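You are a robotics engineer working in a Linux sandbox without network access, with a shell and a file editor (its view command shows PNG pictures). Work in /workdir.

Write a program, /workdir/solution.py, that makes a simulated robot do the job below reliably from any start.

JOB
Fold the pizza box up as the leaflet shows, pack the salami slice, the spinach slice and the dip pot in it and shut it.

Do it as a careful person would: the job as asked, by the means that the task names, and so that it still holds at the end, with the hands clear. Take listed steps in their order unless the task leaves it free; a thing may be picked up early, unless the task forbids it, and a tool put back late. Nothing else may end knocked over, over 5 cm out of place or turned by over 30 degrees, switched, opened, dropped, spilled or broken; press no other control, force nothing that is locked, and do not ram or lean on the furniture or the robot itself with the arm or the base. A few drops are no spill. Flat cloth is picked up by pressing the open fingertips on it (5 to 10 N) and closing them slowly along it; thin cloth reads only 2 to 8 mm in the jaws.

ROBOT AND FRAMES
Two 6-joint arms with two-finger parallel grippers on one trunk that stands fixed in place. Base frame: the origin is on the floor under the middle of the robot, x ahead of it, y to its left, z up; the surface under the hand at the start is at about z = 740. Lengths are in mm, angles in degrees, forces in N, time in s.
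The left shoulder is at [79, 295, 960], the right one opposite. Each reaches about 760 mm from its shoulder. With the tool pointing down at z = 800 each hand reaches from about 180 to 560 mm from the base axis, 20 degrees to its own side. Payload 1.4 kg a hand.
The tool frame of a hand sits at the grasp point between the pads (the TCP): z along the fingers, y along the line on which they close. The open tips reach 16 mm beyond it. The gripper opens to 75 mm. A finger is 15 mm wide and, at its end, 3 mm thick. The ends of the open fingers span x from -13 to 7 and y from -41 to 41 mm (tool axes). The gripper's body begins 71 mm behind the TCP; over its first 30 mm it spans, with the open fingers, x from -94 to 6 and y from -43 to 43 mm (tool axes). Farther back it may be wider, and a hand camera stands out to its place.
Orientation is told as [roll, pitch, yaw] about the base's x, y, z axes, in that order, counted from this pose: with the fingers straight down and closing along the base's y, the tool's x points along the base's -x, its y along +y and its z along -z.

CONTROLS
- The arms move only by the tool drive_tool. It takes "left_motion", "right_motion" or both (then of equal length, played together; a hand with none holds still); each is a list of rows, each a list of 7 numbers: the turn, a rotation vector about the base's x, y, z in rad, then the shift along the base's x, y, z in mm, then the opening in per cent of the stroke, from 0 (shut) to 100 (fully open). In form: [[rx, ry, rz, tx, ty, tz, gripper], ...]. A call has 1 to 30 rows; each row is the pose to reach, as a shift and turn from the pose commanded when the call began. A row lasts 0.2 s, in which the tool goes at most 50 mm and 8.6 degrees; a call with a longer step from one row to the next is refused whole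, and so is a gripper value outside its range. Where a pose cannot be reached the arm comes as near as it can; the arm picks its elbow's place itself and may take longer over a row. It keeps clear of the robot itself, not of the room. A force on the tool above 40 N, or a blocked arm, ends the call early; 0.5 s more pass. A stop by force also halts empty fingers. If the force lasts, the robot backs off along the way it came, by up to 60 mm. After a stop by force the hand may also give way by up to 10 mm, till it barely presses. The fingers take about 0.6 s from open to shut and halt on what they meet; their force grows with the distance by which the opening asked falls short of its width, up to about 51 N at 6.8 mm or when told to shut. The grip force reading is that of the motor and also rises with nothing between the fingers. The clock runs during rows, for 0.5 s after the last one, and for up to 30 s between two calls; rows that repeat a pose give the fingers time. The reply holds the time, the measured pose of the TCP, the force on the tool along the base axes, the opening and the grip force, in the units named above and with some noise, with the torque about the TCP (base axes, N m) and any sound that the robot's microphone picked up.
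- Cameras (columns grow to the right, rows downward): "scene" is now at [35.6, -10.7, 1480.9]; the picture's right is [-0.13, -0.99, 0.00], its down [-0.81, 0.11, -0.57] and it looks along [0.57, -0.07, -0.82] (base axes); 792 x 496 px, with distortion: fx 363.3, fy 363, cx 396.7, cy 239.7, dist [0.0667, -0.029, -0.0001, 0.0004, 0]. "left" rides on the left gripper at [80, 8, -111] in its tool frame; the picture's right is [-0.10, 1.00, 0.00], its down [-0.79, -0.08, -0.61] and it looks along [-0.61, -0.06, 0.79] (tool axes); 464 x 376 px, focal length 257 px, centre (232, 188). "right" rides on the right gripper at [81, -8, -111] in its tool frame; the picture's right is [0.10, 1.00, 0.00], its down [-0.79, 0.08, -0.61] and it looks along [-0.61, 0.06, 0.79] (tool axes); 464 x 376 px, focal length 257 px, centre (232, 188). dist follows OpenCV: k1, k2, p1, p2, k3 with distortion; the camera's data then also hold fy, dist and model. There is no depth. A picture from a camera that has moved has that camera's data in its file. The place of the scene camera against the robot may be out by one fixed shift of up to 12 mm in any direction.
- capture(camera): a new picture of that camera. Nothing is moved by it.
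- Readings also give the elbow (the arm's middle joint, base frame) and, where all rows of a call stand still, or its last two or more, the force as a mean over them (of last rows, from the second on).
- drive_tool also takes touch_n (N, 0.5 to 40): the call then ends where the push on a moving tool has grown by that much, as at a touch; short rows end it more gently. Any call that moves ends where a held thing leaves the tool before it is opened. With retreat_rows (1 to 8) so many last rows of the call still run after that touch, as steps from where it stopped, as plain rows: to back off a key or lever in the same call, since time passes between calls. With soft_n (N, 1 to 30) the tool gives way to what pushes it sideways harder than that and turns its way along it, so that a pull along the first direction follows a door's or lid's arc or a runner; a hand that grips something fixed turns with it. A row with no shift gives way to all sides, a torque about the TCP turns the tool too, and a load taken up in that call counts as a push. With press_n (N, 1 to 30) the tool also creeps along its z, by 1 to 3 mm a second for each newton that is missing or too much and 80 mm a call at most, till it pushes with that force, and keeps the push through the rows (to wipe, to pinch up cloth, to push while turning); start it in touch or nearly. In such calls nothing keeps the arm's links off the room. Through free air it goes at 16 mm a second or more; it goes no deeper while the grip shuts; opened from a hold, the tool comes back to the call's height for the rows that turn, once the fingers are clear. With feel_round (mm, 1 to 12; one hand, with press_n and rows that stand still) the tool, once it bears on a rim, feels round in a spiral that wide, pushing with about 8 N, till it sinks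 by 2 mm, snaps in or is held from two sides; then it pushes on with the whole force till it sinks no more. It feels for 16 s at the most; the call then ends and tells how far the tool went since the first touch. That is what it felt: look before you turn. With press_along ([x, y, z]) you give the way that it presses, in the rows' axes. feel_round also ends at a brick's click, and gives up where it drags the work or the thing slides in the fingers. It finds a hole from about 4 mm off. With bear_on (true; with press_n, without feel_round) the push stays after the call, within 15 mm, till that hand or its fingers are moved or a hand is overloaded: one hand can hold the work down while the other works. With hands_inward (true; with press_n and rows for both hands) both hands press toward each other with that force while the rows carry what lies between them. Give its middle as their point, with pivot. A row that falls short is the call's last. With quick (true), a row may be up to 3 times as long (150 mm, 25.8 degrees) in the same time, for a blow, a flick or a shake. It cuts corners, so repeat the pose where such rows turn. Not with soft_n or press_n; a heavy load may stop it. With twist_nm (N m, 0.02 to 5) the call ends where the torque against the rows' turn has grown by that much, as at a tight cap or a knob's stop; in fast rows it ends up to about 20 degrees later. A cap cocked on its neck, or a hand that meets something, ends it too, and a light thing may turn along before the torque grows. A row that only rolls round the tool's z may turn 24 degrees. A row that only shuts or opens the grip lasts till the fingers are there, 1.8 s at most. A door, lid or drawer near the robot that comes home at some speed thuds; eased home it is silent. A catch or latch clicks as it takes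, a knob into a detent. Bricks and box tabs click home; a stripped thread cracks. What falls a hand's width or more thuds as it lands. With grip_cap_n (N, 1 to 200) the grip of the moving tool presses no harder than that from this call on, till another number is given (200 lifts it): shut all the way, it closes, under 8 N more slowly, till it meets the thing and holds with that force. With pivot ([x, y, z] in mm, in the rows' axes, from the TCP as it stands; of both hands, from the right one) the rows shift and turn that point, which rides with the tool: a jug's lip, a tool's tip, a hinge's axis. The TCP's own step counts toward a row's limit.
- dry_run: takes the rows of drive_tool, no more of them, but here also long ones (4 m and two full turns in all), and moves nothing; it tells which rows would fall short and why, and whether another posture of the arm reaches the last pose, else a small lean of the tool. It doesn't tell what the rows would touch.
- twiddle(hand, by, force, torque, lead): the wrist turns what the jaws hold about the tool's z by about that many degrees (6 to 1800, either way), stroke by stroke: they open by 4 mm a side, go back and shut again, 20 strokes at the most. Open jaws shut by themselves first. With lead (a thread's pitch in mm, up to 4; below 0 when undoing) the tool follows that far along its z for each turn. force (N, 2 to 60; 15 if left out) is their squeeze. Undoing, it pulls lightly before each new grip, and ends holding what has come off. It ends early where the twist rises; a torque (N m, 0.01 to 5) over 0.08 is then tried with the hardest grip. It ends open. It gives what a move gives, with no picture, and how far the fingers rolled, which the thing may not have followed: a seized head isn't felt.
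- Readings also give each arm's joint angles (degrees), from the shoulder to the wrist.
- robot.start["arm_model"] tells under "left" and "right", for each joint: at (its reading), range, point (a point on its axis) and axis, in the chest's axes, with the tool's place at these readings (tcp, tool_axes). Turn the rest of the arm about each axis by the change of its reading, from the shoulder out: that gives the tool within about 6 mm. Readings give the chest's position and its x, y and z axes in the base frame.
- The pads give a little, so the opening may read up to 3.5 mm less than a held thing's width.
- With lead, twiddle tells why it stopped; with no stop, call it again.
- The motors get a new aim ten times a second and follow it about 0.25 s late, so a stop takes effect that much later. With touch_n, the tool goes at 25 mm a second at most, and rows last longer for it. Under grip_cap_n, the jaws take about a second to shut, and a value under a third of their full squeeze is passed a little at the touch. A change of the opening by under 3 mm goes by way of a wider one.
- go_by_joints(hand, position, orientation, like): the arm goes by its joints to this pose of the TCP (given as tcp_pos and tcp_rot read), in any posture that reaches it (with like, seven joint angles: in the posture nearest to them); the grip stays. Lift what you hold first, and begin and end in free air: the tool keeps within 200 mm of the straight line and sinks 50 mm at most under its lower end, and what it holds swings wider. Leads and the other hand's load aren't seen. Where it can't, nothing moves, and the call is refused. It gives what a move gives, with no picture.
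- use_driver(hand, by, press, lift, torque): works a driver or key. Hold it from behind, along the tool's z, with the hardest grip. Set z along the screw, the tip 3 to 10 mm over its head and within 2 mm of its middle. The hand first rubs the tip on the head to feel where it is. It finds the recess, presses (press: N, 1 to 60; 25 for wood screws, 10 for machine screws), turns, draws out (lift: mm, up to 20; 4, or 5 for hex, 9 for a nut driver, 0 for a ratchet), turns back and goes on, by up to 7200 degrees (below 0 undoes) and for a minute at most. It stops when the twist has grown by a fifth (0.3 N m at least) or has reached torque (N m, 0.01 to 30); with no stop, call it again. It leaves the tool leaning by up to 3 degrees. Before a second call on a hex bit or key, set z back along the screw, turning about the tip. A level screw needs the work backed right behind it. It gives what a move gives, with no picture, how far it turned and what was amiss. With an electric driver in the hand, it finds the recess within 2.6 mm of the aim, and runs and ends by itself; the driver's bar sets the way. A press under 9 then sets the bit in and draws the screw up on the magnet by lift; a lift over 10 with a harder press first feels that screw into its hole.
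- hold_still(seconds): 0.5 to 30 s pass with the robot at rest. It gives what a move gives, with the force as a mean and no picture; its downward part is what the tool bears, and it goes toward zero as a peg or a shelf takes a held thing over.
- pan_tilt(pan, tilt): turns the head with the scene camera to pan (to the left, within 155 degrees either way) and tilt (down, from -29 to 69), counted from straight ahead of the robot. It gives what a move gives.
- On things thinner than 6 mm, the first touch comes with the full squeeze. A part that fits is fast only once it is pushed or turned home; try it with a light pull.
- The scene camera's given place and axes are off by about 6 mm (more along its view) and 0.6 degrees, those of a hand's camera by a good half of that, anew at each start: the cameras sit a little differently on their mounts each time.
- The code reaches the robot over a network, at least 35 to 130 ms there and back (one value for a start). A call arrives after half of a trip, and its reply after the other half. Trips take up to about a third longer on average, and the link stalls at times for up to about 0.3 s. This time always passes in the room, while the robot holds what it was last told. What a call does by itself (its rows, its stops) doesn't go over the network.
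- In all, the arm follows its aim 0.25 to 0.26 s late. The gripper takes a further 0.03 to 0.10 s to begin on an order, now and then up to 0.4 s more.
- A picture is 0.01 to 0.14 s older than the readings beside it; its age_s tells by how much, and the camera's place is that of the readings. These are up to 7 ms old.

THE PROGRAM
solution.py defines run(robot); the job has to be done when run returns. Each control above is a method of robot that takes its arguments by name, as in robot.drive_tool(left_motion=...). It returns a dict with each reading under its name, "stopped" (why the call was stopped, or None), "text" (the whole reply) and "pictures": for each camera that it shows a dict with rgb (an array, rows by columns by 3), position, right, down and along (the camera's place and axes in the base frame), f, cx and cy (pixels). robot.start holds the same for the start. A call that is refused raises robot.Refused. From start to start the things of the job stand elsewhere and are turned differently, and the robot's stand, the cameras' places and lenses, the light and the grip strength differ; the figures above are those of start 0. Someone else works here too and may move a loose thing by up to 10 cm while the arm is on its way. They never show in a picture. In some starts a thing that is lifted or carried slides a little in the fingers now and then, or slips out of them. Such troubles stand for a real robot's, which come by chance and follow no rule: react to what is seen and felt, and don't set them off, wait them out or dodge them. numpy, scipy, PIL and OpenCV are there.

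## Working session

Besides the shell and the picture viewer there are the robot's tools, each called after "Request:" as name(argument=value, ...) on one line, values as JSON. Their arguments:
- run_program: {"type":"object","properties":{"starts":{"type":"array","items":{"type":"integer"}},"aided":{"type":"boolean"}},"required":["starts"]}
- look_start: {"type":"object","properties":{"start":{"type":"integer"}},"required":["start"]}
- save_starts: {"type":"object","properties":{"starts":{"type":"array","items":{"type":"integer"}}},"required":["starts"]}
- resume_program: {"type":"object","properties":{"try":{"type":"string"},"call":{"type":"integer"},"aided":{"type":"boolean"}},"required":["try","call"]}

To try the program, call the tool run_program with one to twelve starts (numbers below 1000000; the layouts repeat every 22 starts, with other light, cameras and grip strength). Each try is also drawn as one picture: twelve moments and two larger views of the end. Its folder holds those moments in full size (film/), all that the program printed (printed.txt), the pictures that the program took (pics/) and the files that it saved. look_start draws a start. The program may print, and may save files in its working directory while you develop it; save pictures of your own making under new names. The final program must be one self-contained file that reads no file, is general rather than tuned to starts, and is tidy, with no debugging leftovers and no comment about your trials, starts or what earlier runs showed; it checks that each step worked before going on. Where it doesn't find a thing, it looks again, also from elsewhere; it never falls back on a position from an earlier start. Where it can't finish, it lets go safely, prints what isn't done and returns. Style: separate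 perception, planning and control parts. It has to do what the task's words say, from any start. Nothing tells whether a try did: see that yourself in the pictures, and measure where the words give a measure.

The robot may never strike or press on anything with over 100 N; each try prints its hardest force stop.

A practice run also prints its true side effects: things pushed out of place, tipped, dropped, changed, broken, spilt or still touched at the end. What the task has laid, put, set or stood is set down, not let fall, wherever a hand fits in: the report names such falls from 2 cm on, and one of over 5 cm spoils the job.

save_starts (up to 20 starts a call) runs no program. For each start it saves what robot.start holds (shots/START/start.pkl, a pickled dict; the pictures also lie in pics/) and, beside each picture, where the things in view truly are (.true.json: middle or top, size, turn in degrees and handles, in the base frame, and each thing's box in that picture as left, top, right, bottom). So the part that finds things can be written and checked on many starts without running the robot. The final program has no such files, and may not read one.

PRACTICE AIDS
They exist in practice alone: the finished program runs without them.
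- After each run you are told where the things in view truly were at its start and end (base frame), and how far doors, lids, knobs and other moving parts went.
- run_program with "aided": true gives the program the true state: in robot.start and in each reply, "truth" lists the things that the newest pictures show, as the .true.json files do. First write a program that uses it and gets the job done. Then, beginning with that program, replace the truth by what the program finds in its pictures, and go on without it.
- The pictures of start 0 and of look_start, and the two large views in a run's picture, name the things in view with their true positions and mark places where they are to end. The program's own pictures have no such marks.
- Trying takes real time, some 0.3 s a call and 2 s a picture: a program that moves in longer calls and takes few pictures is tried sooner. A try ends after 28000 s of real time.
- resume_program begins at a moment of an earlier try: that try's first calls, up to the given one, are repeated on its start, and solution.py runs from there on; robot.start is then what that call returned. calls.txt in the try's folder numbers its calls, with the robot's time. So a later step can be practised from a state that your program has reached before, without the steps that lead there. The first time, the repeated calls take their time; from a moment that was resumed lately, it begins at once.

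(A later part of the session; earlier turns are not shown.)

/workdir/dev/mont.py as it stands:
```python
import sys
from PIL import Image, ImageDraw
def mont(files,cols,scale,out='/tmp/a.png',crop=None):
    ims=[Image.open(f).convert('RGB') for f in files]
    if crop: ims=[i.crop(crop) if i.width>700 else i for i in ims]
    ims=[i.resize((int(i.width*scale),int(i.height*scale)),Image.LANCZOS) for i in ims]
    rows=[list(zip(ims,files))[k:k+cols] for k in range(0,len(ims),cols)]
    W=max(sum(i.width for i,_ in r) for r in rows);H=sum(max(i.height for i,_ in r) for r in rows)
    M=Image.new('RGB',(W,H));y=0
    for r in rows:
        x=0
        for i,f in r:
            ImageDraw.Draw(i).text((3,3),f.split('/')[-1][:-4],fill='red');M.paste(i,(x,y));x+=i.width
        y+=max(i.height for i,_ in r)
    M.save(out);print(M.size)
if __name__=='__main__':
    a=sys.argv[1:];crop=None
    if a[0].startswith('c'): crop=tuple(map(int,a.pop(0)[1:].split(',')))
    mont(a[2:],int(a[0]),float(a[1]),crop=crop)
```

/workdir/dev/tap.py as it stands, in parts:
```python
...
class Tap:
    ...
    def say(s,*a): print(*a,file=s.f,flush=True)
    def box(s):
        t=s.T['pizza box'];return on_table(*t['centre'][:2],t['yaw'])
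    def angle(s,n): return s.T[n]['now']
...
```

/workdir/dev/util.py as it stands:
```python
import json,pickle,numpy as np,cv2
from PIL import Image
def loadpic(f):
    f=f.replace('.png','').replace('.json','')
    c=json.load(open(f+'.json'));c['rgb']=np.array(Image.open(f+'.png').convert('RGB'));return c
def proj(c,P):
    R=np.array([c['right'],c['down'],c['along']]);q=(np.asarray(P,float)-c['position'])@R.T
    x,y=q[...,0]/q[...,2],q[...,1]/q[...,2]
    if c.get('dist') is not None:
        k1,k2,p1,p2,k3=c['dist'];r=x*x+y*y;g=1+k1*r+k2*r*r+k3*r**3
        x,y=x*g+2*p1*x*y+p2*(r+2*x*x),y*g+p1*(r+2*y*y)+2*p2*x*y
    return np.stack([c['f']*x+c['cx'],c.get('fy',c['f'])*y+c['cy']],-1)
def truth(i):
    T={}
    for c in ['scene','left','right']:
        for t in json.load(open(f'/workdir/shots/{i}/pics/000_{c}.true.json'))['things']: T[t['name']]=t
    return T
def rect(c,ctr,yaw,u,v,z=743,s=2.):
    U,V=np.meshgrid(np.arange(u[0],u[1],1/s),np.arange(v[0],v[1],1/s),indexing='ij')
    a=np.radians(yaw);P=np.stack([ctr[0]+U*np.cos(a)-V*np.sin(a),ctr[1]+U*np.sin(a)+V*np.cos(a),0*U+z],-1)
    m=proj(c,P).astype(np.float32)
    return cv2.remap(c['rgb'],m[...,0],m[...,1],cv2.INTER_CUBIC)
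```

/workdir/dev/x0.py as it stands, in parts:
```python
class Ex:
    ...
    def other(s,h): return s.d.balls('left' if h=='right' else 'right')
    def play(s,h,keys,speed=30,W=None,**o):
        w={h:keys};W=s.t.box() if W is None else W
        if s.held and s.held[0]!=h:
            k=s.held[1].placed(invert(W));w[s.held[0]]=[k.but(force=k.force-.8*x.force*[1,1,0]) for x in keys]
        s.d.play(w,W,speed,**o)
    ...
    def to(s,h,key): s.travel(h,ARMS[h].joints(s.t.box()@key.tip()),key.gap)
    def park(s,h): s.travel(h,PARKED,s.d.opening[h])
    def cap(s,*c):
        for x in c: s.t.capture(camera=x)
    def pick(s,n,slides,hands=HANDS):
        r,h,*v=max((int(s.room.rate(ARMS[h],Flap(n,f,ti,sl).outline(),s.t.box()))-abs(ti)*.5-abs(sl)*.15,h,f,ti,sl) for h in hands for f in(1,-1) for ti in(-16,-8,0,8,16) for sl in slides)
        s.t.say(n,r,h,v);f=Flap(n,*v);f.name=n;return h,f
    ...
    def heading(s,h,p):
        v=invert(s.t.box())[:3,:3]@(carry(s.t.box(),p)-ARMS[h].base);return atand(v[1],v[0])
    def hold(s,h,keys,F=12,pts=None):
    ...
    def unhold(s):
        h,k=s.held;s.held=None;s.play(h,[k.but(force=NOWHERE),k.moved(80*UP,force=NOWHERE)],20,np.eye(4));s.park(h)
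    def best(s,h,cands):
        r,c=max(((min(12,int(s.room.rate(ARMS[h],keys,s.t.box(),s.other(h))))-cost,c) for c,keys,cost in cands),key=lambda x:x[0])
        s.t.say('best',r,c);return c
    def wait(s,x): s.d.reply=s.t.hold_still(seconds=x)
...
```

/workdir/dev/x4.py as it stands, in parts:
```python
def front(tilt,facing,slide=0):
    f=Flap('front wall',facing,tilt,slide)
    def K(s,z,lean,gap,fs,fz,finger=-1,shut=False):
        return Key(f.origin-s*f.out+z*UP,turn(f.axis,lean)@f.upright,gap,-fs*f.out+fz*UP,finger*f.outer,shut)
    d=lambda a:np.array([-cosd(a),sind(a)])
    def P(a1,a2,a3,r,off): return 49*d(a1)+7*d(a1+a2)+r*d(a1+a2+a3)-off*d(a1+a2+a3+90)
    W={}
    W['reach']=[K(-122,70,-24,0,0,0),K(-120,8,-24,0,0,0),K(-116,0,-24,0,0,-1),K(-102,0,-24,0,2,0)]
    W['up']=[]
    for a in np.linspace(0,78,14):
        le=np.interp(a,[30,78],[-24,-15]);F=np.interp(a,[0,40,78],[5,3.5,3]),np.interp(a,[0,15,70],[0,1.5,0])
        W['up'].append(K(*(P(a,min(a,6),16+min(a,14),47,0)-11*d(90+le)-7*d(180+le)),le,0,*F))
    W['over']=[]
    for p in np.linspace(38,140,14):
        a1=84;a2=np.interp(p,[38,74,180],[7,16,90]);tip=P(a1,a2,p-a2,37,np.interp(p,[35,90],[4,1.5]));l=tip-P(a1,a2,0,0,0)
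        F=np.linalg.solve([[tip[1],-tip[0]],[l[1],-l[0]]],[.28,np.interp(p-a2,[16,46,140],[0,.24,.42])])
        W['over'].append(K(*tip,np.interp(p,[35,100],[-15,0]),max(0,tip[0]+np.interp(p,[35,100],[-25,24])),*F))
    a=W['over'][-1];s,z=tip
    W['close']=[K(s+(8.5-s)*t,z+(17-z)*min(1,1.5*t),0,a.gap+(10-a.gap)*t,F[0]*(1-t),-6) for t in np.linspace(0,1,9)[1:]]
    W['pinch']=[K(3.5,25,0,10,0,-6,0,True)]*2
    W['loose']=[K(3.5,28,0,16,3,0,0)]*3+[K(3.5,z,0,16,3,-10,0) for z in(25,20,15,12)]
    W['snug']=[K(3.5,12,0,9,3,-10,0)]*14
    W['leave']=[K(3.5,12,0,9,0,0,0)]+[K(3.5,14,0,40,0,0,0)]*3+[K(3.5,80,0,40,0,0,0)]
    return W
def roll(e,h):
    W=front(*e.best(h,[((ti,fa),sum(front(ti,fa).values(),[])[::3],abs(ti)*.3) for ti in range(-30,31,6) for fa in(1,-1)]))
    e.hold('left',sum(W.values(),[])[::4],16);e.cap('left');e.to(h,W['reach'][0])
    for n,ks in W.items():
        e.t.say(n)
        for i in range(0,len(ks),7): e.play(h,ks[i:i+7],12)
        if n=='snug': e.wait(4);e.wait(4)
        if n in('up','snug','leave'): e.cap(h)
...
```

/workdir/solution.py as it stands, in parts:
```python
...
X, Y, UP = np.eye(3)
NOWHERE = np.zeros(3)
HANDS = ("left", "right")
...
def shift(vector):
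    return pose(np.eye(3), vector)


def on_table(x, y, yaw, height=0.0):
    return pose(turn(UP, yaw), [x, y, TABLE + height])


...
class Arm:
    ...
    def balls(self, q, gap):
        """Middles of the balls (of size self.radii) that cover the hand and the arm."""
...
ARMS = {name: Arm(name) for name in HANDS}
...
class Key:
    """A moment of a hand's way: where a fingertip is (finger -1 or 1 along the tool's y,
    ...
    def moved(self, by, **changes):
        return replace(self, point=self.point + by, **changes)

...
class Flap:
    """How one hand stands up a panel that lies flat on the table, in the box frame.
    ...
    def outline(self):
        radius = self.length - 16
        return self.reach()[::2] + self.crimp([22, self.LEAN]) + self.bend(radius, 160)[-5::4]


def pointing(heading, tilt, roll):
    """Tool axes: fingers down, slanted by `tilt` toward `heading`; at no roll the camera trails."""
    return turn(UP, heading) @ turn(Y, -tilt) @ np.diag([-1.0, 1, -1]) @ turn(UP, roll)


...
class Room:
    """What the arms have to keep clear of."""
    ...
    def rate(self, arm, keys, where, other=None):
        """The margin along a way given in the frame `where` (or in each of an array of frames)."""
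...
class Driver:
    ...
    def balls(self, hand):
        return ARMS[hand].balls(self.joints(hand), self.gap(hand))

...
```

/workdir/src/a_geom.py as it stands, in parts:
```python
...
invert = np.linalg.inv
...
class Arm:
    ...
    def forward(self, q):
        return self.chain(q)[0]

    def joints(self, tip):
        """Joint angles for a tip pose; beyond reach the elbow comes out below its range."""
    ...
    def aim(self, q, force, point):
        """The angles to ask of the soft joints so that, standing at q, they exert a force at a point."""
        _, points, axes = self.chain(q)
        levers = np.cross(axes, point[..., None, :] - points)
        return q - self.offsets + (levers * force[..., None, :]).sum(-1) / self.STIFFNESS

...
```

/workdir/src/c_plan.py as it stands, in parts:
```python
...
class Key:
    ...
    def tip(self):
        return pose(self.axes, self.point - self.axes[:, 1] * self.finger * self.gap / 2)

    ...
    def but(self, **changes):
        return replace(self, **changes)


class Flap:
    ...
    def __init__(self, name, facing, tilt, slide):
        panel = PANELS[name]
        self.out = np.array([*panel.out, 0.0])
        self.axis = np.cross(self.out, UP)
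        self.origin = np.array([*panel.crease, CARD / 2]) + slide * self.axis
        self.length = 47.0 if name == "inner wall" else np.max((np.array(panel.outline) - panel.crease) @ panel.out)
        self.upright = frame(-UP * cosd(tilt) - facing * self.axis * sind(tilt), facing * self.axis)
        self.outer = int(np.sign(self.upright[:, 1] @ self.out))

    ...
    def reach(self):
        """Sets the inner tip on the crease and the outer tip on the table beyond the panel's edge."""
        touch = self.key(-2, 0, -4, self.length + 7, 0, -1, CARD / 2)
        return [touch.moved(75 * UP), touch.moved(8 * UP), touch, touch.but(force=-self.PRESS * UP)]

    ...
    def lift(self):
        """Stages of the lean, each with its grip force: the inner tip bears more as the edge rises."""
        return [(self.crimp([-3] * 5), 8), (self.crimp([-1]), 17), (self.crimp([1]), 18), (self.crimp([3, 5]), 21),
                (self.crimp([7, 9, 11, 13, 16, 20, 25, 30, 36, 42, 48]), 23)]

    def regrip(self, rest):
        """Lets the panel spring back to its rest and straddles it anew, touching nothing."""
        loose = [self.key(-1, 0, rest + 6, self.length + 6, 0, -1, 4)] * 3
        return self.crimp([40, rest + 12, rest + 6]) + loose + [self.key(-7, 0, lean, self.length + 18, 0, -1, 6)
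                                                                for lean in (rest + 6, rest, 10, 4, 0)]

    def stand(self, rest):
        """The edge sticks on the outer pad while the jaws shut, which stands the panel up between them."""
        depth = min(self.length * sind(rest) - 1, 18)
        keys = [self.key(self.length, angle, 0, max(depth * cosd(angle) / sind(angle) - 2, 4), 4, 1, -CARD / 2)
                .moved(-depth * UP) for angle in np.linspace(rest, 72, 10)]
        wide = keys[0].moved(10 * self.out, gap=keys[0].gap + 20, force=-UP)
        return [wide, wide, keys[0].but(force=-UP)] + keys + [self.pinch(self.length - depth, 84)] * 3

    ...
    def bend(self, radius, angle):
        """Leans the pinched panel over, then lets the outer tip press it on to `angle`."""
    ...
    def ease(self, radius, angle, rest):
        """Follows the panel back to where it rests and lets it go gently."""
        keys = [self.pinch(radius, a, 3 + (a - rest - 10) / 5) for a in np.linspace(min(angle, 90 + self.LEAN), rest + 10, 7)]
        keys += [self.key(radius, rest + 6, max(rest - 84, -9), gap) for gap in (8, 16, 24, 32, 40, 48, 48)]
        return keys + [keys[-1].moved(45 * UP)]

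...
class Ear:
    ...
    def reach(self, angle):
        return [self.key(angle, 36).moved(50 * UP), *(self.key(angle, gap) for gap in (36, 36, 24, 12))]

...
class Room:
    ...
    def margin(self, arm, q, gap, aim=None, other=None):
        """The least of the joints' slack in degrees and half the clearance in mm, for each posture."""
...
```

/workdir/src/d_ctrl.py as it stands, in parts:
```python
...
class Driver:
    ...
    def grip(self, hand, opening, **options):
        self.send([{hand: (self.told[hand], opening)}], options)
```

```bash
cd /workdir; python3 - <<'E'
p='src/c_plan.py';s=open(p).read()
s=s.replace("""        self.length = 47.0 if name == "inner wall" else np.max((np.array(panel.outline) - panel.crease) @ panel.out)
""","""        own = np.max((np.array(panel.outline) - panel.crease) @ panel.out)
        self.length = {"inner wall": 47.0, "wall top": 54.0}.get(name, own)
""")
open(p,'w').write(s)
E
cat > dev/x5.py <<'E'
def main(t):
    e=Ex(t);d=e.d;e.park('left');e.park('right');e.cap('scene')
    h,f=e.pick('wall top',[0]);e.to(h,f.reach()[0]);e.cap(h)
    e.play(h,f.reach()[1:],15);W=t.box()
    for k,c in f.lift():
        for i in range(0,len(k),3): e.play(h,k[i:i+3],W=W,grip_cap_n=c)
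    e.play(h,f.regrip(19),W=W)
    e.play(h,f.stand(max(10,t.angle('wall top')+t.angle('inner wall'))),grip_cap_n=200);d.grip(h,0)
    r=(invert(t.box())@d.tip(h))[2,3]-5;W=t.box()
    for k in f.bend(r,135): e.play(h,[k.but(force=k.force*1.3)],W=W)
    e.play(h,f.ease(r,135,70),W=W);e.park(h)
E
dev/mk x0 x5; python3 dev/mock.py 2
```

```text
4 UNREACHABLE right -6.705953236415866
wall top -14.0 right [1, 16, 0]
 mock done
```

Request:
run_program(starts=[2], aided=true)

```text
start 2: the program ran to its end; ended at 22 s after 14 calls; force stops 1, the hardest at 40 N; side effects: pizza box inner is still touched; picture: runs/043_start2/film.png
truly, at the start (base frame, mm): pizza box middle [393.0, 113.0, 741.0], turned 47.0 degrees; salami slice middle [577.0, -106.0, 760.0], turned -117.0 degrees; pizza box inside top [391.0, 114.0, 743.0], turned 47.0 degrees; spinach slice middle [655.0, -151.0, 760.0], turned -123.0 degrees; dip pot middle [734.0, -191.0, 762.0], turned -110.0 degrees; pizza box left front ear middle [402.0, -56.0, 741.0], turned to -0.0 degrees (shut 90.0, open 0.0); pizza box left back ear middle [225.0, 111.0, 741.0], turned to 0.0 degrees (shut 90.0, open 0.0); pizza box left side middle [313.0, 28.0, 741.0], turned to 0.0 degrees (shut 90.0, open 0.0); pizza box back wall middle [304.0, 196.0, 741.0], turned to -0.0 degrees (shut 90.0, open 0.0); pizza box left lid wing middle [144.0, 200.0, 741.0], turned to 0.0 degrees (shut 90.0, open 0.0); pizza box inner wall middle [521.0, -8.0, 741.0], turned to 0.0 degrees (shut 90.0, open 0.0); pizza box wall top middle [501.0, 10.0, 741.0], turned to -0.0 degrees (shut 90.0, open 0.0); pizza box front wall middle [481.0, 30.0, 741.0], turned to -0.0 degrees (shut 90.0, open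 0.0); pizza box lid middle [220.0, 275.0, 741.0], turned to 0.0 degrees (shut 90.0, open 0.0); pizza box right back ear middle [384.0, 280.0, 741.0], turned to 0.0 degrees (shut 90.0, open 0.0); pizza box right side middle [472.0, 197.0, 741.0], turned to 0.0 degrees (shut 90.0, open 0.0)
truly, at the end (base frame, mm): pizza box middle [391.0, 113.0, 742.0], turned 47.0 degrees; salami slice middle [577.0, -106.0, 760.0], turned -117.0 degrees; pizza box inside top [390.0, 115.0, 743.0], turned 47.0 degrees; spinach slice middle [655.0, -151.0, 760.0], turned -123.0 degrees; dip pot middle [734.0, -191.0, 762.0], turned -110.0 degrees; pizza box inner wall middle [519.0, -8.0, 743.0], turned to 5.8 degrees (shut 90.0, open 0.0); pizza box wall top middle [499.0, 11.0, 742.0], turned to -1.6 degrees (shut 90.0, open 0.0); pizza box front wall middle [479.0, 30.0, 742.0], turned to -0.9 degrees (shut 90.0, open 0.0); pizza box right front ear middle [560.0, 114.0, 743.0], turned to 0.2 degrees (shut 90.0, open 0.0); pizza box left front ear middle [400.0, -55.0, 742.0], turned to 0.0 degrees (shut 90.0, open 0.0); pizza box right side middle [471.0, 198.0, 742.0], turned to 0.0 degrees (shut 90.0, open 0.0); dark wooden board middle [652.0, -149.0, 745.0], turned -120.0 degrees; pizza box left side middle [311.0, 29.0, 742.0], turned to -0.0 degrees (shut 90.0, open 0.0); pizza box back wall middle [303.0, 197.0, 742.0], turned to 0.1 degrees (shut 90.0, open 0.0); pizza box right back ear middle [383.0, 281.0, 742.0], turned to 0.1 degrees (shut 90.0, open 0.0); pizza box left back ear middle [224.0, 112.0, 742.0], turned to 0.1 degrees (shut 90.0, open 0.0)
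truly, parts that move: pizza box left front ear turns from 90 (shut) to 0 (open) degrees: -0 at the start, -0 to -0 on the way, 0 at the end; pizza box left back ear turns from 90 (shut) to 0 (open) degrees: 0 at the start, 0 to 0.1 on the way, 0.1 at the end; pizza box left side turns from 90 (shut) to 0 (open) degrees: 0 at the start, 0 to 0 on the way, -0 at the end; pizza box back wall turns from 90 (shut) to 0 (open) degrees: -0 at the start, -0 to 0.1 on the way, 0.1 at the end; pizza box left lid wing turns from 90 (shut) to 0 (open) degrees: 0 at the start, 0 to 0 on the way, 0 at the end; pizza box inner wall turns from 90 (shut) to 0 (open) degrees: 0 at the start, -0.1 to 19 on the way, 5.8 at the end; pizza box wall top turns from 90 (shut) to 0 (open) degrees: -0 at the start, -1.6 to 5.5 on the way, -1.6 at the end; pizza box front wall turns from 90 (shut) to 0 (open) degrees: -0 at the start, -0.9 to -0 on the way, -0.9 at the end
```

```bash
cd /workdir; dev/lg | cut -c1-170
```

```text
/workdir/runs/043_start2
0 pb=393,113,47
1 l g75/0 F1,-1,1 @81,189,326
2 r g75/0 F1,0,2 @-359,-221,327
wall top -14.0 right [1, 16, 0]
4 r g61/0 F-4,1,0 @0,-174,74
6 r g61/0 F6,-1,15 @9,-178,3
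7 r g57/10 F2,0,16 @10,-174,3 pb=393,112,47
8 r g57/11 F2,-1,16 @10,-174,3
9 r g52/12 F4,-3,16 @10,-173,4 wt=2
10 r g52/15 F4,-3,17 @10,-173,5 iw=3
11 r g43/12 F2,-4,11 @9,-176,8 pb=392,113,47 iw=9 wt=0
12 r g37/22 F-4,-4,18 @10,-177,11 iw=14 wt=3
13 r g34/19 F-1,-4,15 @9,-176,15 iw=19 wt=6
14 r g37/0 F-4,-1,1 @12,-178,22 pb=391,113,47 iw=6 wt=-2 stops so far: 1, the hardest at 40 N stopped in row 3 (right hand): the force on the tool passed its limit at 40 
TROUBLE a move ended early: stopped in row 3 (right hand): the force on the tool passed its limit at 40 N (the readings are from after the stop); the commanded pose is no
```

```bash
cd /workdir; cat >> dev/x0.py <<'E'
    def drag(s,by,h='left',at=(0,60)):
        p=np.array([*at,3.]);k=Key(p,pointing(s.heading(h,p),5,0),0,-9*UP);s.to(h,k.moved(60*UP));W=s.t.box();by=np.array([*by,0.])
        s.play(h,[k.moved(6*UP,force=NOWHERE),k,k,k.moved(by),k.moved(by),k.moved(by+60*UP,force=NOWHERE)],12,W);s.park(h);s.cap('scene')
E
sed -i "s/e.park('left');e.park('right');e.cap('scene')/e.park('right');e.drag((-45,70))/" dev/x5.py; dev/mk x0 x5; python3 - <<'E'
import runpy,numpy as np
g=runpy.run_path('/workdir/solution.py');globals().update(g)
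r=Room();r.leaflet=on_table(605,340,-40)@shift([0,-96,0])
B=on_table(393,113,47)@shift([-45,70,0])
print([(h,f,t,int(r.rate(ARMS[h],Flap('wall top',f,t,0).outline(),B))) for h in HANDS for f in(1,-1) for t in(0,8,16)])
E
```

```text
[('left', 1, 0, 6), ('left', 1, 8, 7), ('left', 1, 16, 2), ('left', -1, 0, -4), ('left', -1, 8, 1), ('left', -1, 16, 8), ('right', 1, 0, -19), ('right', 1, 8, 0), ('right', 1, 16, 19), ('right', -1, 0, -50), ('right', -1, 8, -50), ('right', -1, 16, -50)]
```

Request:
run_program(starts=[2], aided=true)

```text
start 2: the program ran to its end; ended at 54 s after 29 calls; force stops 0; side effects: none; picture: runs/044_start2/film.png
truly, at the start (base frame, mm): pizza box middle [393.0, 113.0, 741.0], turned 47.0 degrees; salami slice middle [577.0, -106.0, 760.0], turned -117.0 degrees; pizza box inside top [391.0, 114.0, 743.0], turned 47.0 degrees; spinach slice middle [655.0, -151.0, 760.0], turned -123.0 degrees; dip pot middle [734.0, -191.0, 762.0], turned -110.0 degrees; pizza box left front ear middle [402.0, -56.0, 741.0], turned to -0.0 degrees (shut 90.0, open 0.0); pizza box left back ear middle [225.0, 111.0, 741.0], turned to 0.0 degrees (shut 90.0, open 0.0); pizza box left side middle [313.0, 28.0, 741.0], turned to 0.0 degrees (shut 90.0, open 0.0); pizza box back wall middle [304.0, 196.0, 741.0], turned to -0.0 degrees (shut 90.0, open 0.0); pizza box left lid wing middle [144.0, 200.0, 741.0], turned to 0.0 degrees (shut 90.0, open 0.0); pizza box inner wall middle [521.0, -8.0, 741.0], turned to 0.0 degrees (shut 90.0, open 0.0); pizza box wall top middle [501.0, 10.0, 741.0], turned to -0.0 degrees (shut 90.0, open 0.0); pizza box front wall middle [481.0, 30.0, 741.0], turned to -0.0 degrees (shut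 90.0, open 0.0); pizza box lid middle [220.0, 275.0, 741.0], turned to 0.0 degrees (shut 90.0, open 0.0); pizza box right back ear middle [384.0, 280.0, 741.0], turned to 0.0 degrees (shut 90.0, open 0.0); pizza box right side middle [472.0, 197.0, 741.0], turned to 0.0 degrees (shut 90.0, open 0.0)
truly, at the end (base frame, mm): pizza box middle [332.0, 138.0, 741.0], turned 45.0 degrees; salami slice middle [577.0, -106.0, 760.0], turned -117.0 degrees; pizza box inside top [331.0, 139.0, 743.0], turned 45.0 degrees; spinach slice middle [655.0, -151.0, 760.0], turned -123.0 degrees; dip pot middle [734.0, -191.0, 762.0], turned -110.0 degrees; pizza box right back ear middle [328.0, 306.0, 742.0], turned to 0.2 degrees (shut 90.0, open 0.0); pizza box back wall middle [246.0, 224.0, 741.0], turned to 0.0 degrees (shut 90.0, open 0.0); pizza box right lid wing middle [237.0, 383.0, 742.0], turned to 0.1 degrees (shut 90.0, open 0.0); pizza box lid middle [164.0, 306.0, 741.0], turned to -0.0 degrees (shut 90.0, open 0.0); pizza box right side middle [414.0, 220.0, 742.0], turned to 0.2 degrees (shut 90.0, open 0.0); pizza box left back ear middle [164.0, 141.0, 742.0], turned to 0.1 degrees (shut 90.0, open 0.0); pizza box leaflet middle [605.0, 340.0, 873.0], turned -40.0 degrees; pizza box left lid wing middle [86.0, 233.0, 742.0], turned to 0.1 degrees (shut 90.0, open 0.0); pizza box left front ear middle [337.0, -30.0, 742.0], turned to 0.0 degrees (shut 90.0, open 0.0); pizza box left side middle [250.0, 56.0, 742.0], turned to 0.1 degrees (shut 90.0, open 0.0); pizza box right front ear middle [500.0, 134.0, 742.0], turned to 0.1 degrees (shut 90.0, open 0.0)
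truly, parts that move: pizza box left front ear turns from 90 (shut) to 0 (open) degrees: -0 at the start, -0 to -0 on the way, 0 at the end; pizza box left back ear turns from 90 (shut) to 0 (open) degrees: 0 at the start, 0 to 0.1 on the way, 0.1 at the end; pizza box left side turns from 90 (shut) to 0 (open) degrees: 0 at the start, 0 to 0.1 on the way, 0.1 at the end; pizza box back wall turns from 90 (shut) to 0 (open) degrees: -0 at the start, -0 to -0 on the way, 0 at the end; pizza box left lid wing turns from 90 (shut) to 0 (open) degrees: 0 at the start, 0 to 0.1 on the way, 0.1 at the end; pizza box inner wall turns from 90 (shut) to 0 (open) degrees: 0 at the start, 0 to 134.5 on the way, 68.9 at the end; pizza box wall top turns from 90 (shut) to 0 (open) degrees: -0 at the start, -0.4 to 10.3 on the way, 1 at the end; pizza box front wall turns from 90 (shut) to 0 (open) degrees: -0 at the start, -0.2 to 0.3 on the way, 0.3 at the end
```

```bash
cd /workdir; dev/lg | cut -c1-170
```

```text
/workdir/runs/044_start2
0 pb=393,113,47
1 r g75/0 F0,2,-2 @-357,-220,324
2 l g0/34 F0,-1,1 @-2,59,65
3 l g0/34 F1,-3,-2 @-20,100,61 pb=352,116,46
4 l g0/34 F2,-1,2 @103,159,326
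wall top 11.0 right [1, 16, 0]
6 r g61/0 F8,-2,0 @1,-175,76
8 r g61/0 F-3,2,17 @-2,-176,3
9 r g59/6 F1,-1,18 @-2,-174,3 pb=353,116,46
10 r g59/5 F1,0,18 @-2,-174,3
11 r g56/14 F1,-4,18 @-1,-170,4
12 r g54/12 F-2,-2,18 @-2,-171,5 iw=2 wt=2
13 r g45/17 F-1,-3,16 @-1,-175,7 pb=352,116,46 iw=8 wt=0
14 r g35/20 F3,-6,17 @0,-177,11 iw=13 wt=3
15 r g35/20 F-1,-4,18 @0,-176,15 iw=20 wt=5
16 r g35/20 F0,-2,18 @0,-172,22 iw=35
17 r g31/19 F1,-2,18 @1,-168,27 iw=49 wt=4
18 r g72/0 F-8,1,1 @1,-181,11 pb=347,121,46 iw=16 wt=0
19 r g2/51 F0,0,5 @3,-163,45 pb=335,130,46 iw=70 wt=10
20 r g2/50 F0,0,6 @3,-163,45
21 r g2/52 F-2,-1,9 @4,-148,45 iw=90 wt=8
22 r g2/51 F-2,-1,8 @1,-143,44 pb=336,132,46 iw=97 wt=7
23 r g2/51 F-3,-2,8 @1,-138,42 iw=104
24 r g2/51 F-6,-4,10 @3,-133,40 pb=336,133,45 iw=111 wt=6
25 r g2/51 F3,-2,11 @2,-130,37 pb=336,134,45 iw=118 wt=5
26 r g2/52 F-1,-2,12 @2,-125,33 iw=127 wt=4
27 r g2/51 F1,-3,13 @2,-121,29 iw=134
28 r g48/0 F0,0,-1 @-2,-163,83 pb=332,138,45 iw=69 wt=0
29 r g48/0 F3,-1,2 @-324,-294,326
```

```bash
cd /workdir; python3 - <<'E'
p='dev/x4.py';s=open(p).read()
a=s.index("def roll(")
s=s[:a]+'''def press(e,h,forces):
    a=ARMS[h];B=e.t.box();F=25
    C=[(Key(np.array([u,-91,54.]),pointing(hd,ti,ro),0,-F*UP),ti*.2) for u in(45,60,72) for hd in range(0,360,30) for ti in(0,8,16,24) for ro in range(-180,180,15)]
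    C=[(k,c+8*abs(k.axes[0,0])) for k,c in C]
    q=a.joints(B@np.array([k.tip() for k,_ in C]));T=a.forward(q);aim=a.aim(q,np.tile(-F*UP,(len(q),1)),T[:,:3,3])
    m=e.room.margin(a,q,0,aim,e.other(h));i=np.argmax(np.minimum(m,10)-[c for _,c in C]);k=C[i][0];e.t.say('press',int(m[i]),k.point,k.axes.round(2).T.tolist())
    e.to(h,k.moved(40*UP));e.cap(h);e.play(h,[k.moved(8*UP,force=NOWHERE),k.moved(-3*UP,force=NOWHERE)],8)
    for F in forces:
        e.play(h,[k.but(force=-F*UP)],8,W=B);e.wait(3)
    e.cap(h);e.play(h,[k.but(force=NOWHERE),k.moved(40*UP,force=NOWHERE)],15,W=B);e.park(h)
def roll(e,h):
    W=front(*e.best(h,[((ti,fa,30),sum(front(ti,fa,30).values(),[])[::3],abs(ti)*.3) for ti in range(-30,31,6) for fa in(1,-1)]))
    e.hold('left',sum(W.values(),[])[::4],16);e.cap('left');e.to(h,W['reach'][0])
    for n,ks in W.items():
        e.t.say(n)
        if n=='leave': ks=ks[:-1]
        for i in range(0,len(ks),14): e.play(h,ks[i:i+14],12)
        if n in('up','snug','leave'): e.cap(h)
        if n=='snug': e.unhold();e.cap('scene');press(e,'left',[8,14,18,22,26,30])
def main(t):
    e=Ex(t);d=e.d;e.cap('scene','left')
    roll(e,'right')
'''
s=s.replace("[K(3.5,12,0,9,3,-10,0)]*14","[K(3.5,12,0,10,3,-6,0)]*5")
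open(p,'w').write(s)
E
dev/mk x0 x4; python3 dev/mock.py 41 36
```

```text
19 UNREACHABLE left -12.044439627183465
21 UNREACHABLE left -10.374985214813279
22 UNREACHABLE left -1.6505874277868315
35 UNREACHABLE left -12.044439627183564
36 UNREACHABLE left -10.186239582911242
best 10.2 (6, 1, 30)
 hold 14 [50. 70.  3.] 20.0
 reach
 up
 over
 close
 pinch
 loose
 snug
 press -4 [ 60. -91.  54.] [[0.04, 0.98, 0.2], [0.94, 0.04, -0.35], [-0.35, 0.2, -0.91]]
 leave
 mock done
```

```bash
cd /workdir; cat > /tmp/s.py <<'E'
import runpy,numpy as np
g=runpy.run_path('/workdir/solution.py');globals().update(g)
r=Room();r.leaflet=on_table(605,340,-40)@shift([0,-96,0])
B=on_table(305,125,48);a=ARMS['left'];R=ARMS['right'];F=25
C=[(Key(np.array([u,-91,54.]),pointing(hd,ti,ro),0,-F*UP),ti*.2) for u in(45,60,72) for hd in range(0,360,30) for ti in(0,8,16,24) for ro in range(-180,180,15)]
C=[(k,c+8*abs(k.axes[0,0])) for k,c in C]
q=a.joints(B@np.array([k.tip() for k,_ in C]));T=a.forward(q);aim=a.aim(q,np.tile(-F*UP,(len(q),1)),T[:,:3,3])
for sl in(0,30,55):
  for fa in(1,-1):
    for ti in(6,14,22,30):
        k=front(ti,fa,sl)['snug'][0];m0=r.rate(R,[k],B)
        if m0<2: continue
        m=r.margin(a,q,0,aim,R.balls(R.joints(B@k.tip()),10));i=np.argmax(np.minimum(m,10)-[c for _,c in C]);k=C[i][0]
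        print(sl,fa,ti,int(m0),int(m[i]),k.point,k.axes.round(2).T[[0,2]].tolist(),(aim[i]-q[i]).round())
E
python3 /tmp/s.py
```

```text
0 1 6 21 -8 [ 72. -91.  54.] [[0.0, 1.0, -0.0], [-0.41, 0.0, -0.91]] [  0.   7.   3. -12.   7.  -3.]
0 1 14 20 -2 [ 72. -91.  54.] [[0.0, 1.0, -0.0], [-0.41, 0.0, -0.91]] [  0.   7.   3. -12.   7.  -3.]
0 1 22 19 3 [ 72. -91.  54.] [[0.0, 1.0, -0.0], [-0.41, 0.0, -0.91]] [  0.   7.   3. -12.   7.  -3.]
0 1 30 19 11 [ 72. -91.  54.] [[0.0, 1.0, -0.0], [-0.41, 0.0, -0.91]] [  0.   7.   3. -12.   7.  -3.]
30 1 6 20 0 [ 72. -91.  54.] [[0.0, 1.0, -0.0], [-0.41, 0.0, -0.91]] [  0.   7.   3. -12.   7.  -3.]
30 1 14 19 10 [ 72. -91.  54.] [[0.0, 1.0, -0.0], [-0.41, 0.0, -0.91]] [  0.   7.   3. -12.   7.  -3.]
30 1 22 18 12 [ 72. -91.  54.] [[0.0, 1.0, -0.0], [-0.28, 0.0, -0.96]] [ 0.  7.  3. -9.  5. -2.]
30 1 30 18 12 [ 72. -91.  54.] [[0.0, 1.0, -0.0], [-0.14, 0.0, -0.99]] [ 0.  7.  3. -8.  2. -1.]
55 1 6 19 9 [ 72. -91.  54.] [[-0.46, 0.87, 0.2], [-0.41, 0.0, -0.91]] [  0.   7.   3. -13.  10.  -2.]
55 1 14 19 9 [ 72. -91.  54.] [[0.0, 1.0, 0.07], [-0.12, 0.07, -0.99]] [  0.   7.   3. -10.   1.  -1.]
55 1 22 18 10 [ 72. -91.  54.] [[-0.0, 1.0, 0.0], [0.0, 0.0, -1.0]] [ 0.  7.  3. -6. -1.  0.]
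55 1 30 18 12 [ 60. -91.  54.] [[-0.0, 1.0, 0.0], [0.0, 0.0, -1.0]] [ 0.  7.  3. -6. -1.  0.]
```

```bash
cd /workdir; python3 - <<'E'
import re
p='dev/x4.py';s=open(p).read()
s=re.sub(r"    W=front\(\*e.best.*\n","    W=front(20,1,35)\n",s)
open(p,'w').write(s)
E
dev/mk x0 x4; python3 dev/mock.py 41 36
```

```text
hold 14 [50. 70.  3.] 20.0
 reach
 up
 over
 close
 pinch
 loose
 snug
 press 11 [ 72. -91.  54.] [[0.0, 1.0, -0.0], [0.96, -0.0, -0.28], [-0.28, 0.0, -0.96]]
 leave
 mock done
```

Request:
resume_program(try="041_start2", call=107, aided=true)

```text
start 2: the program ran to its end; ended at 363 s after 16 calls; force stops 0; side effects: pizza box front is still touched; pizza box inner is still touched; picture: runs/045_start2/film.png
truly, at the start (base frame, mm): pizza box middle [393.0, 113.0, 741.0], turned 47.0 degrees; salami slice middle [577.0, -106.0, 760.0], turned -117.0 degrees; pizza box inside top [391.0, 114.0, 743.0], turned 47.0 degrees; spinach slice middle [655.0, -151.0, 760.0], turned -123.0 degrees; dip pot middle [734.0, -191.0, 762.0], turned -110.0 degrees; pizza box left front ear middle [402.0, -56.0, 741.0], turned to -0.0 degrees (shut 90.0, open 0.0); pizza box left back ear middle [225.0, 111.0, 741.0], turned to 0.0 degrees (shut 90.0, open 0.0); pizza box left side middle [313.0, 28.0, 741.0], turned to 0.0 degrees (shut 90.0, open 0.0); pizza box back wall middle [304.0, 196.0, 741.0], turned to -0.0 degrees (shut 90.0, open 0.0); pizza box left lid wing middle [144.0, 200.0, 741.0], turned to 0.0 degrees (shut 90.0, open 0.0); pizza box inner wall middle [521.0, -8.0, 741.0], turned to 0.0 degrees (shut 90.0, open 0.0); pizza box wall top middle [501.0, 10.0, 741.0], turned to -0.0 degrees (shut 90.0,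 open 0.0); pizza box front wall middle [481.0, 30.0, 741.0], turned to -0.0 degrees (shut 90.0, open 0.0); pizza box lid middle [220.0, 275.0, 741.0], turned to 0.0 degrees (shut 90.0, open 0.0); pizza box right back ear middle [384.0, 280.0, 741.0], turned to 0.0 degrees (shut 90.0, open 0.0); pizza box right side middle [472.0, 197.0, 741.0], turned to 0.0 degrees (shut 90.0, open 0.0)
truly, at the end (base frame, mm): pizza box middle [304.0, 126.0, 742.0], turned 47.0 degrees; salami slice middle [577.0, -106.0, 760.0], turned -117.0 degrees; pizza box inside top [302.0, 128.0, 743.0], turned 47.0 degrees; spinach slice middle [655.0, -151.0, 760.0], turned -123.0 degrees; dip pot middle [734.0, -191.0, 762.0], turned -110.0 degrees; pizza box left front ear middle [328.0, 17.0, 768.0], turned to 90.0 degrees (shut 90.0, open 0.0); pizza box front wall middle [374.0, 61.0, 767.0], turned to 90.5 degrees (shut 90.0, open 0.0); pizza box inner wall middle [369.0, 65.0, 771.0], turned to 120.3 degrees (shut 90.0, open 0.0); pizza box wall top middle [371.0, 63.0, 793.0], turned to 57.4 degrees (shut 90.0, open 0.0); pizza box right front ear middle [415.0, 109.0, 768.0], turned to 90.0 degrees (shut 90.0, open 0.0); pizza box right back ear middle [280.0, 278.0, 766.0], turned to -5.0 degrees (shut 90.0, open 0.0); pizza box left side middle [240.0, 59.0, 767.0], turned to 87.8 degrees (shut 90.0, open 0.0); pizza box right side middle [367.0, 194.0, 767.0], turned to 87.8 degrees (shut 90.0, open 0.0); pizza box back wall middle [215.0, 209.0, 742.0], turned to 0.2 degrees (shut 90.0, open 0.0); pizza box left back ear middle [152.0, 141.0, 766.0], turned to -0.8 degrees (shut 90.0, open 0.0); pizza box lid middle [130.0, 288.0, 741.0], turned to 0.0 degrees (shut 90.0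, open 0.0)
truly, parts that move: pizza box left front ear turns from 90 (shut) to 0 (open) degrees: -0 at the start, -0 to 91.1 on the way, 90 at the end; pizza box left back ear turns from 90 (shut) to 0 (open) degrees: 0 at the start, -0.8 to 0 on the way, -0.8 at the end; pizza box left side turns from 90 (shut) to 0 (open) degrees: 0 at the start, 0 to 87.8 on the way, 87.8 at the end; pizza box back wall turns from 90 (shut) to 0 (open) degrees: -0 at the start, -0 to 0.2 on the way, 0.2 at the end; pizza box left lid wing turns from 90 (shut) to 0 (open) degrees: 0 at the start, 0 to 0 on the way, 0 at the end; pizza box inner wall turns from 90 (shut) to 0 (open) degrees: 0 at the start, 0 to 124.4 on the way, 120.3 at the end; pizza box wall top turns from 90 (shut) to 0 (open) degrees: -0 at the start, -0.7 to 57.4 on the way, 57.4 at the end; pizza box front wall turns from 90 (shut) to 0 (open) degrees: -0 at the start, -0 to 90.6 on the way, 90.5 at the end
```

```bash
cd /workdir; dev/lg | sed -E 's/l g0\/[0-9]+ F[^ ]+ @[^ ]+ r / r /'| cut -c1-170
```

```text
/workdir/runs/045_start2
0 pb=307,125,48 rbe=-5 rs=85 rfe=84 ls=84 lfe=83
hold 14 [50. 70.  3.] 20.0
3 l g0/38 F1,0,2 @53,69,86
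4 l g0/38 F1,-2,8 @50,74,1 pb=305,125,48
6 r g0/39 F4,-2,0 @-40,-219,75 iw=15
reach
7  r g0/39 F2,-4,3 @-36,-201,7 rfe=83
up
8  r g0/39 F5,-2,1 @-34,-86,89 pb=302,125,47 rs=84 rfe=89 ls=83 lfe=89 fw=86 wt=8 iw=34
over
10  r g52/0 F2,0,5 @-31,-92,45 pb=301,125,47 rs=83 rfe=91 lfe=91 fw=90 wt=15 iw=107
close
11  r g22/43 F2,0,13 @-31,-88,35 pb=302,125,47 rs=85 rfe=90 ls=85 lfe=90 wt=31 iw=117
pinch
12  r g9/43 F2,0,6 @-31,-92,35 rs=87 ls=87 fw=91 wt=50 iw=124
loose
13  r g16/3 F1,-2,8 @-34,-87,15 pb=301,125,47 fw=90 wt=47 iw=122
snug
14  r g11/8 F2,-2,4 @-34,-90,15 rs=88 ls=88 wt=55 iw=121
15 wt=56
16 l g0/39 F0,0,0 @51,69,83 pb=304,126,47 wt=57 iw=120 stopped in row 7 (right hand): the held thing left the tool; the commanded pose is now the measured one
TROUBLE a move ended early: stopped in row 7 (right hand): the held thing left the tool; the commanded pose is now the measured one
```

```bash
cd /workdir; cat > dev/x5.py <<'E'
def main(t):
    e=Ex(t);d=e.d;e.cap('scene','left');e.park('left');e.cap('scene');press(e,'left',[8,14,18,22,26,30])
    e.play('right',front(20,1,35)['leave'][:-1],12);e.cap('right')
E
dev/mk x0 x4 x5; python3 dev/mock.py 45 16
```

```text
press 12 [ 72. -91.  54.] [[0.0, 1.0, -0.0], [0.96, -0.0, -0.28], [-0.28, 0.0, -0.96]]
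 mock done
```

Request:
resume_program(try="045_start2", call=123, aided=true)

```text
start 2: the program ran to its end; ended at 409 s after 24 calls; force stops 0; side effects: none; picture: runs/046_start2/film.png
truly, at the start (base frame, mm): pizza box middle [393.0, 113.0, 741.0], turned 47.0 degrees; salami slice middle [577.0, -106.0, 760.0], turned -117.0 degrees; pizza box inside top [391.0, 114.0, 743.0], turned 47.0 degrees; spinach slice middle [655.0, -151.0, 760.0], turned -123.0 degrees; dip pot middle [734.0, -191.0, 762.0], turned -110.0 degrees; pizza box left front ear middle [402.0, -56.0, 741.0], turned to -0.0 degrees (shut 90.0, open 0.0); pizza box left back ear middle [225.0, 111.0, 741.0], turned to 0.0 degrees (shut 90.0, open 0.0); pizza box left side middle [313.0, 28.0, 741.0], turned to 0.0 degrees (shut 90.0, open 0.0); pizza box back wall middle [304.0, 196.0, 741.0], turned to -0.0 degrees (shut 90.0, open 0.0); pizza box left lid wing middle [144.0, 200.0, 741.0], turned to 0.0 degrees (shut 90.0, open 0.0); pizza box inner wall middle [521.0, -8.0, 741.0], turned to 0.0 degrees (shut 90.0, open 0.0); pizza box wall top middle [501.0, 10.0, 741.0], turned to -0.0 degrees (shut 90.0, open 0.0); pizza box front wall middle [481.0, 30.0, 741.0], turned to -0.0 degrees (shut 90.0, open 0.0); pizza box lid middle [220.0, 275.0, 741.0], turned to 0.0 degrees (shut 90.0, open 0.0); pizza box right back ear middle [384.0, 280.0, 741.0], turned to 0.0 degrees (shut 90.0, open 0.0); pizza box right side middle [472.0, 197.0, 741.0], turned to 0.0 degrees (shut 90.0, open 0.0)
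truly, at the end (base frame, mm): pizza box middle [302.0, 127.0, 741.0], turned 47.0 degrees; salami slice middle [577.0, -106.0, 760.0], turned -117.0 degrees; pizza box inside top [300.0, 129.0, 743.0], turned 47.0 degrees; spinach slice middle [655.0, -151.0, 760.0], turned -123.0 degrees; dip pot middle [734.0, -191.0, 762.0], turned -110.0 degrees; pizza box left front ear middle [327.0, 18.0, 766.0], turned to 89.6 degrees (shut 90.0, open 0.0); pizza box inner wall middle [367.0, 66.0, 767.0], turned to 93.9 degrees (shut 90.0, open 0.0); pizza box front wall middle [372.0, 61.0, 766.0], turned to 89.4 degrees (shut 90.0, open 0.0); pizza box wall top middle [370.0, 63.0, 791.0], turned to 85.2 degrees (shut 90.0, open 0.0); pizza box right front ear middle [412.0, 109.0, 766.0], turned to 89.6 degrees (shut 90.0, open 0.0); pizza box left side middle [239.0, 60.0, 766.0], turned to 89.1 degrees (shut 90.0, open 0.0); pizza box right side middle [364.0, 194.0, 766.0], turned to 89.1 degrees (shut 90.0, open 0.0); pizza box back wall middle [213.0, 210.0, 741.0], turned to -0.0 degrees (shut 90.0, open 0.0); pizza box left back ear middle [150.0, 143.0, 766.0], turned to -0.7 degrees (shut 90.0, open 0.0); pizza box right back ear middle [278.0, 279.0, 766.0], turned to -5.0 degrees (shut 90.0, open 0.0); pizza box lid middle [129.0, 290.0, 741.0], turned to 0.0 degrees (shut 90.0, open 0.0)
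truly, parts that move: pizza box left front ear turns from 90 (shut) to 0 (open) degrees: -0 at the start, -0 to 91.1 on the way, 89.6 at the end; pizza box left back ear turns from 90 (shut) to 0 (open) degrees: 0 at the start, -0.8 to 0 on the way, -0.7 at the end; pizza box left side turns from 90 (shut) to 0 (open) degrees: 0 at the start, 0 to 89.1 on the way, 89.1 at the end; pizza box back wall turns from 90 (shut) to 0 (open) degrees: -0 at the start, -0 to 0.2 on the way, -0 at the end; pizza box left lid wing turns from 90 (shut) to 0 (open) degrees: 0 at the start, 0 to 0.1 on the way, 0.1 at the end; pizza box inner wall turns from 90 (shut) to 0 (open) degrees: 0 at the start, 0 to 124.4 on the way, 93.9 at the end; pizza box wall top turns from 90 (shut) to 0 (open) degrees: -0 at the start, -0.7 to 86.9 on the way, 85.2 at the end; pizza box front wall turns from 90 (shut) to 0 (open) degrees: -0 at the start, -0 to 90.6 on the way, 89.4 at the end
```

```bash
cd /workdir; dev/lg | sed -E 's/l g0\/[0-9]+ F[^ ]+ @[^ ]+ r / r /'| cut -c1-170; python3 dev/mont.py 3 0.9 $(ls runs/046*/pics/*_{left,right}.png | sort | tail -3)
```

```text
/workdir/runs/046_start2
0 pb=304,126,47 lfe=90 fw=90 iw=120 wt=57 rfe=90 rbe=-5 ls=88 rs=88
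3 l g0/38 F0,0,-2 @131,109,323 pb=303,127,47 wt=58
press 13 [ 72. -91.  54.] [[0.0, 1.0, -0.0], [0.96, -0.0, -0.28], [-0.28, 0.0, -0.96]]
5 l g0/38 F-3,8,0 @73,-92,96
7 l g0/39 F0,2,0 @73,-92,55 pb=302,127,47
8 l g0/39 F-2,5,7 @75,-93,53
9 iw=119 wt=59
10 l g0/39 F-1,2,13 @75,-93,52 wt=60
11 iw=118
12 l g0/39 F0,1,16 @75,-92,51 iw=113 wt=66
13 iw=111 wt=69
14 l g0/39 F0,2,21 @75,-91,50 iw=100 wt=80 ls=89 rs=89 heard: click, click
16 l g0/38 F-1,2,24 @75,-91,49
18 l g0/39 F1,-1,28 @75,-91,48 iw=96 wt=84
19 iw=94 wt=87
21 l g0/38 F0,-1,-2 @72,-90,91
22 l g0/38 F2,-1,3 @131,110,327
23 r g40/0 F-1,-1,1 @-37,-91,16 fw=89 wt=85

(1251, 338)
```

View /tmp/a.png

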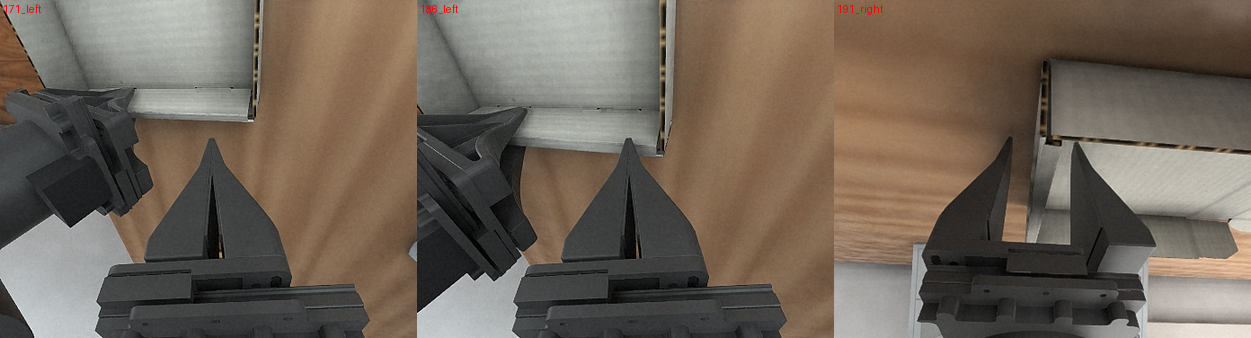

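```bash
cd /workdir/dev; python3 - <<'E'
from util import *
for i in range(22):
    T=truth(i);f=lambda n:'%4d %4d %4d'%(*T[n]['centre'][:2],T[n]['yaw']) if n in T else '   -    -    -'
    print('%2d'%i,*[f(n)+' |' for n in('pizza box','pizza box leaflet','dark wooden board','salami slice','spinach slice','dip pot')])
print({k:v for k,v in truth(0)['pizza box'].items()},truth(0)['salami slice'],truth(0)['dip pot'],truth(0).get('pizza box inside'))
E
python3 mont.py 5 0.38 ../shots/{0,1,2,3,4,5,6,7,8,9,10,11,12,13,14,15,16,17,18,19,20,21}/pics/000_scene.png
```

```text
 0  328  199   45 |  551  371  -45 |    -    -    - |  583  -88  -50 |  655  -33  -56 |  722   24  -43 |
 1  401  229   56 |    -    -    - |    -    -    - |  579  -32 -115 |  659  -73 -121 |  739 -110 -108 |
 2  393  113   47 |    -    -    - |    -    -    - |  577 -106 -117 |  655 -151 -123 |  734 -191 -110 |
 3  352  240   75 |    -    -    - |    -    -    - |  653  136  174 |  639   47  168 |  631  -41 -179 |
 4  282  148   56 |  475  394  -42 |  574  -96   63 |  652 -135   66 |  572  -94   60 |  491  -59   73 |
 5  345  177   41 |    -    -    - |    -    -    - |  637 -143   32 |  593  -65   26 |  545    9   39 |
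 6  380  190   80 |    -    -    - |    -    -    - |  590 -153  -20 |  626  -70  -26 |  657   13  -13 |
 7  326  204   47 |  548  453  -49 |    -    -    - |  503  -44 -115 |  582  -86 -121 |  662 -124 -108 |
 8  391  165   40 |    -    -    - |  614  -65  130 |  681   -9  133 |  612  -67  127 |  547 -127  140 |
 9  342  168   25 |  589  397  -40 |    -    -    - |  680 -197   70 |  597 -162   64 |  514 -132   77 |
10  363  156   55 |    -    -    - |    -    -    - |  501 -143  -49 |  572  -88  -55 |  638  -30  -42 |
11  355  139   27 |    -    -    - |    -    -    - |  687  -49  132 |  617 -105  126 |  552 -165  139 |
12  349  164   65 |    -    -    - |    -    -    - |  712   -8  137 |  648  -70  131 |  588 -135  144 |
13  392  114   71 |    -    -    - |    -    -    - |  686   10  171 |  668  -78  165 |  654 -165  178 |
14  397   80   58 |    -    -    - |    -    -    - |  682 -104   -2 |  690  -14   -8 |  693   74    5 |
15  322  103   24 |    -    -    - |  515 -274   59 |  590 -319   62 |  513 -273   56 |  435 -232   69 |
16  396   28   29 |    -    -    - |  558 -288  -97 |  472 -278  -94 |  561 -289 -100 |  649 -295  -87 |
17  423  220   47 |    -    -    - |    -    -    - |  692   52  157 |  653  -29  151 |  618 -110  164 |
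18  308   70   48 |    -    -    - |    -    -    - |  654 -290   38 |  602 -216   32 |  547 -148   45 |
19  356   25   39 |    -    -    - |    -    -    - |  658  -64  166 |  631 -150  160 |  610 -236  173 |
20  429  125   64 |    -    -    - |    -    -    - |  699  -28  158 |  660 -110  152 |  626 -191  165 |
21  349  197   59 |    -    -    - |    -    -    - |  548    4 -121 |  623  -46 -127 |  699  -91 -114 |
{'name': 'pizza box', 'centre': [328.0, 199.0, 741.0], 'size': [183.0, 193.0, 3.0], 'yaw': 45.0, 'tilt': 0, 'foot_top_z': [740.0, 743.0], 'box': [377, 56, 464, 200]} {'name': 'salami slice', 'centre': [583.0, -88.0, 760.0], 'size': [112.0, 50.0, 20.0], 'yaw': -50.0, 'tilt': 0, 'foot_top_z': [750.0, 770.0], 'box': [198, 220, 268, 266]} {'name': 'dip pot', 'centre': [722.0, 24.0, 762.0], 'size': [51.0, 51.0, 24.0], 'yaw': -43.0, 'tilt': 0, 'foot_top_z': [750.0, 774.0], 'box': [267, 284, 289, 307]} {'name': 'pizza box inside', 'top': [327.0, 200.0, 743.0], 'size': [156.0, 156.0], 'yaw': 45.0}
(1500, 940)
```

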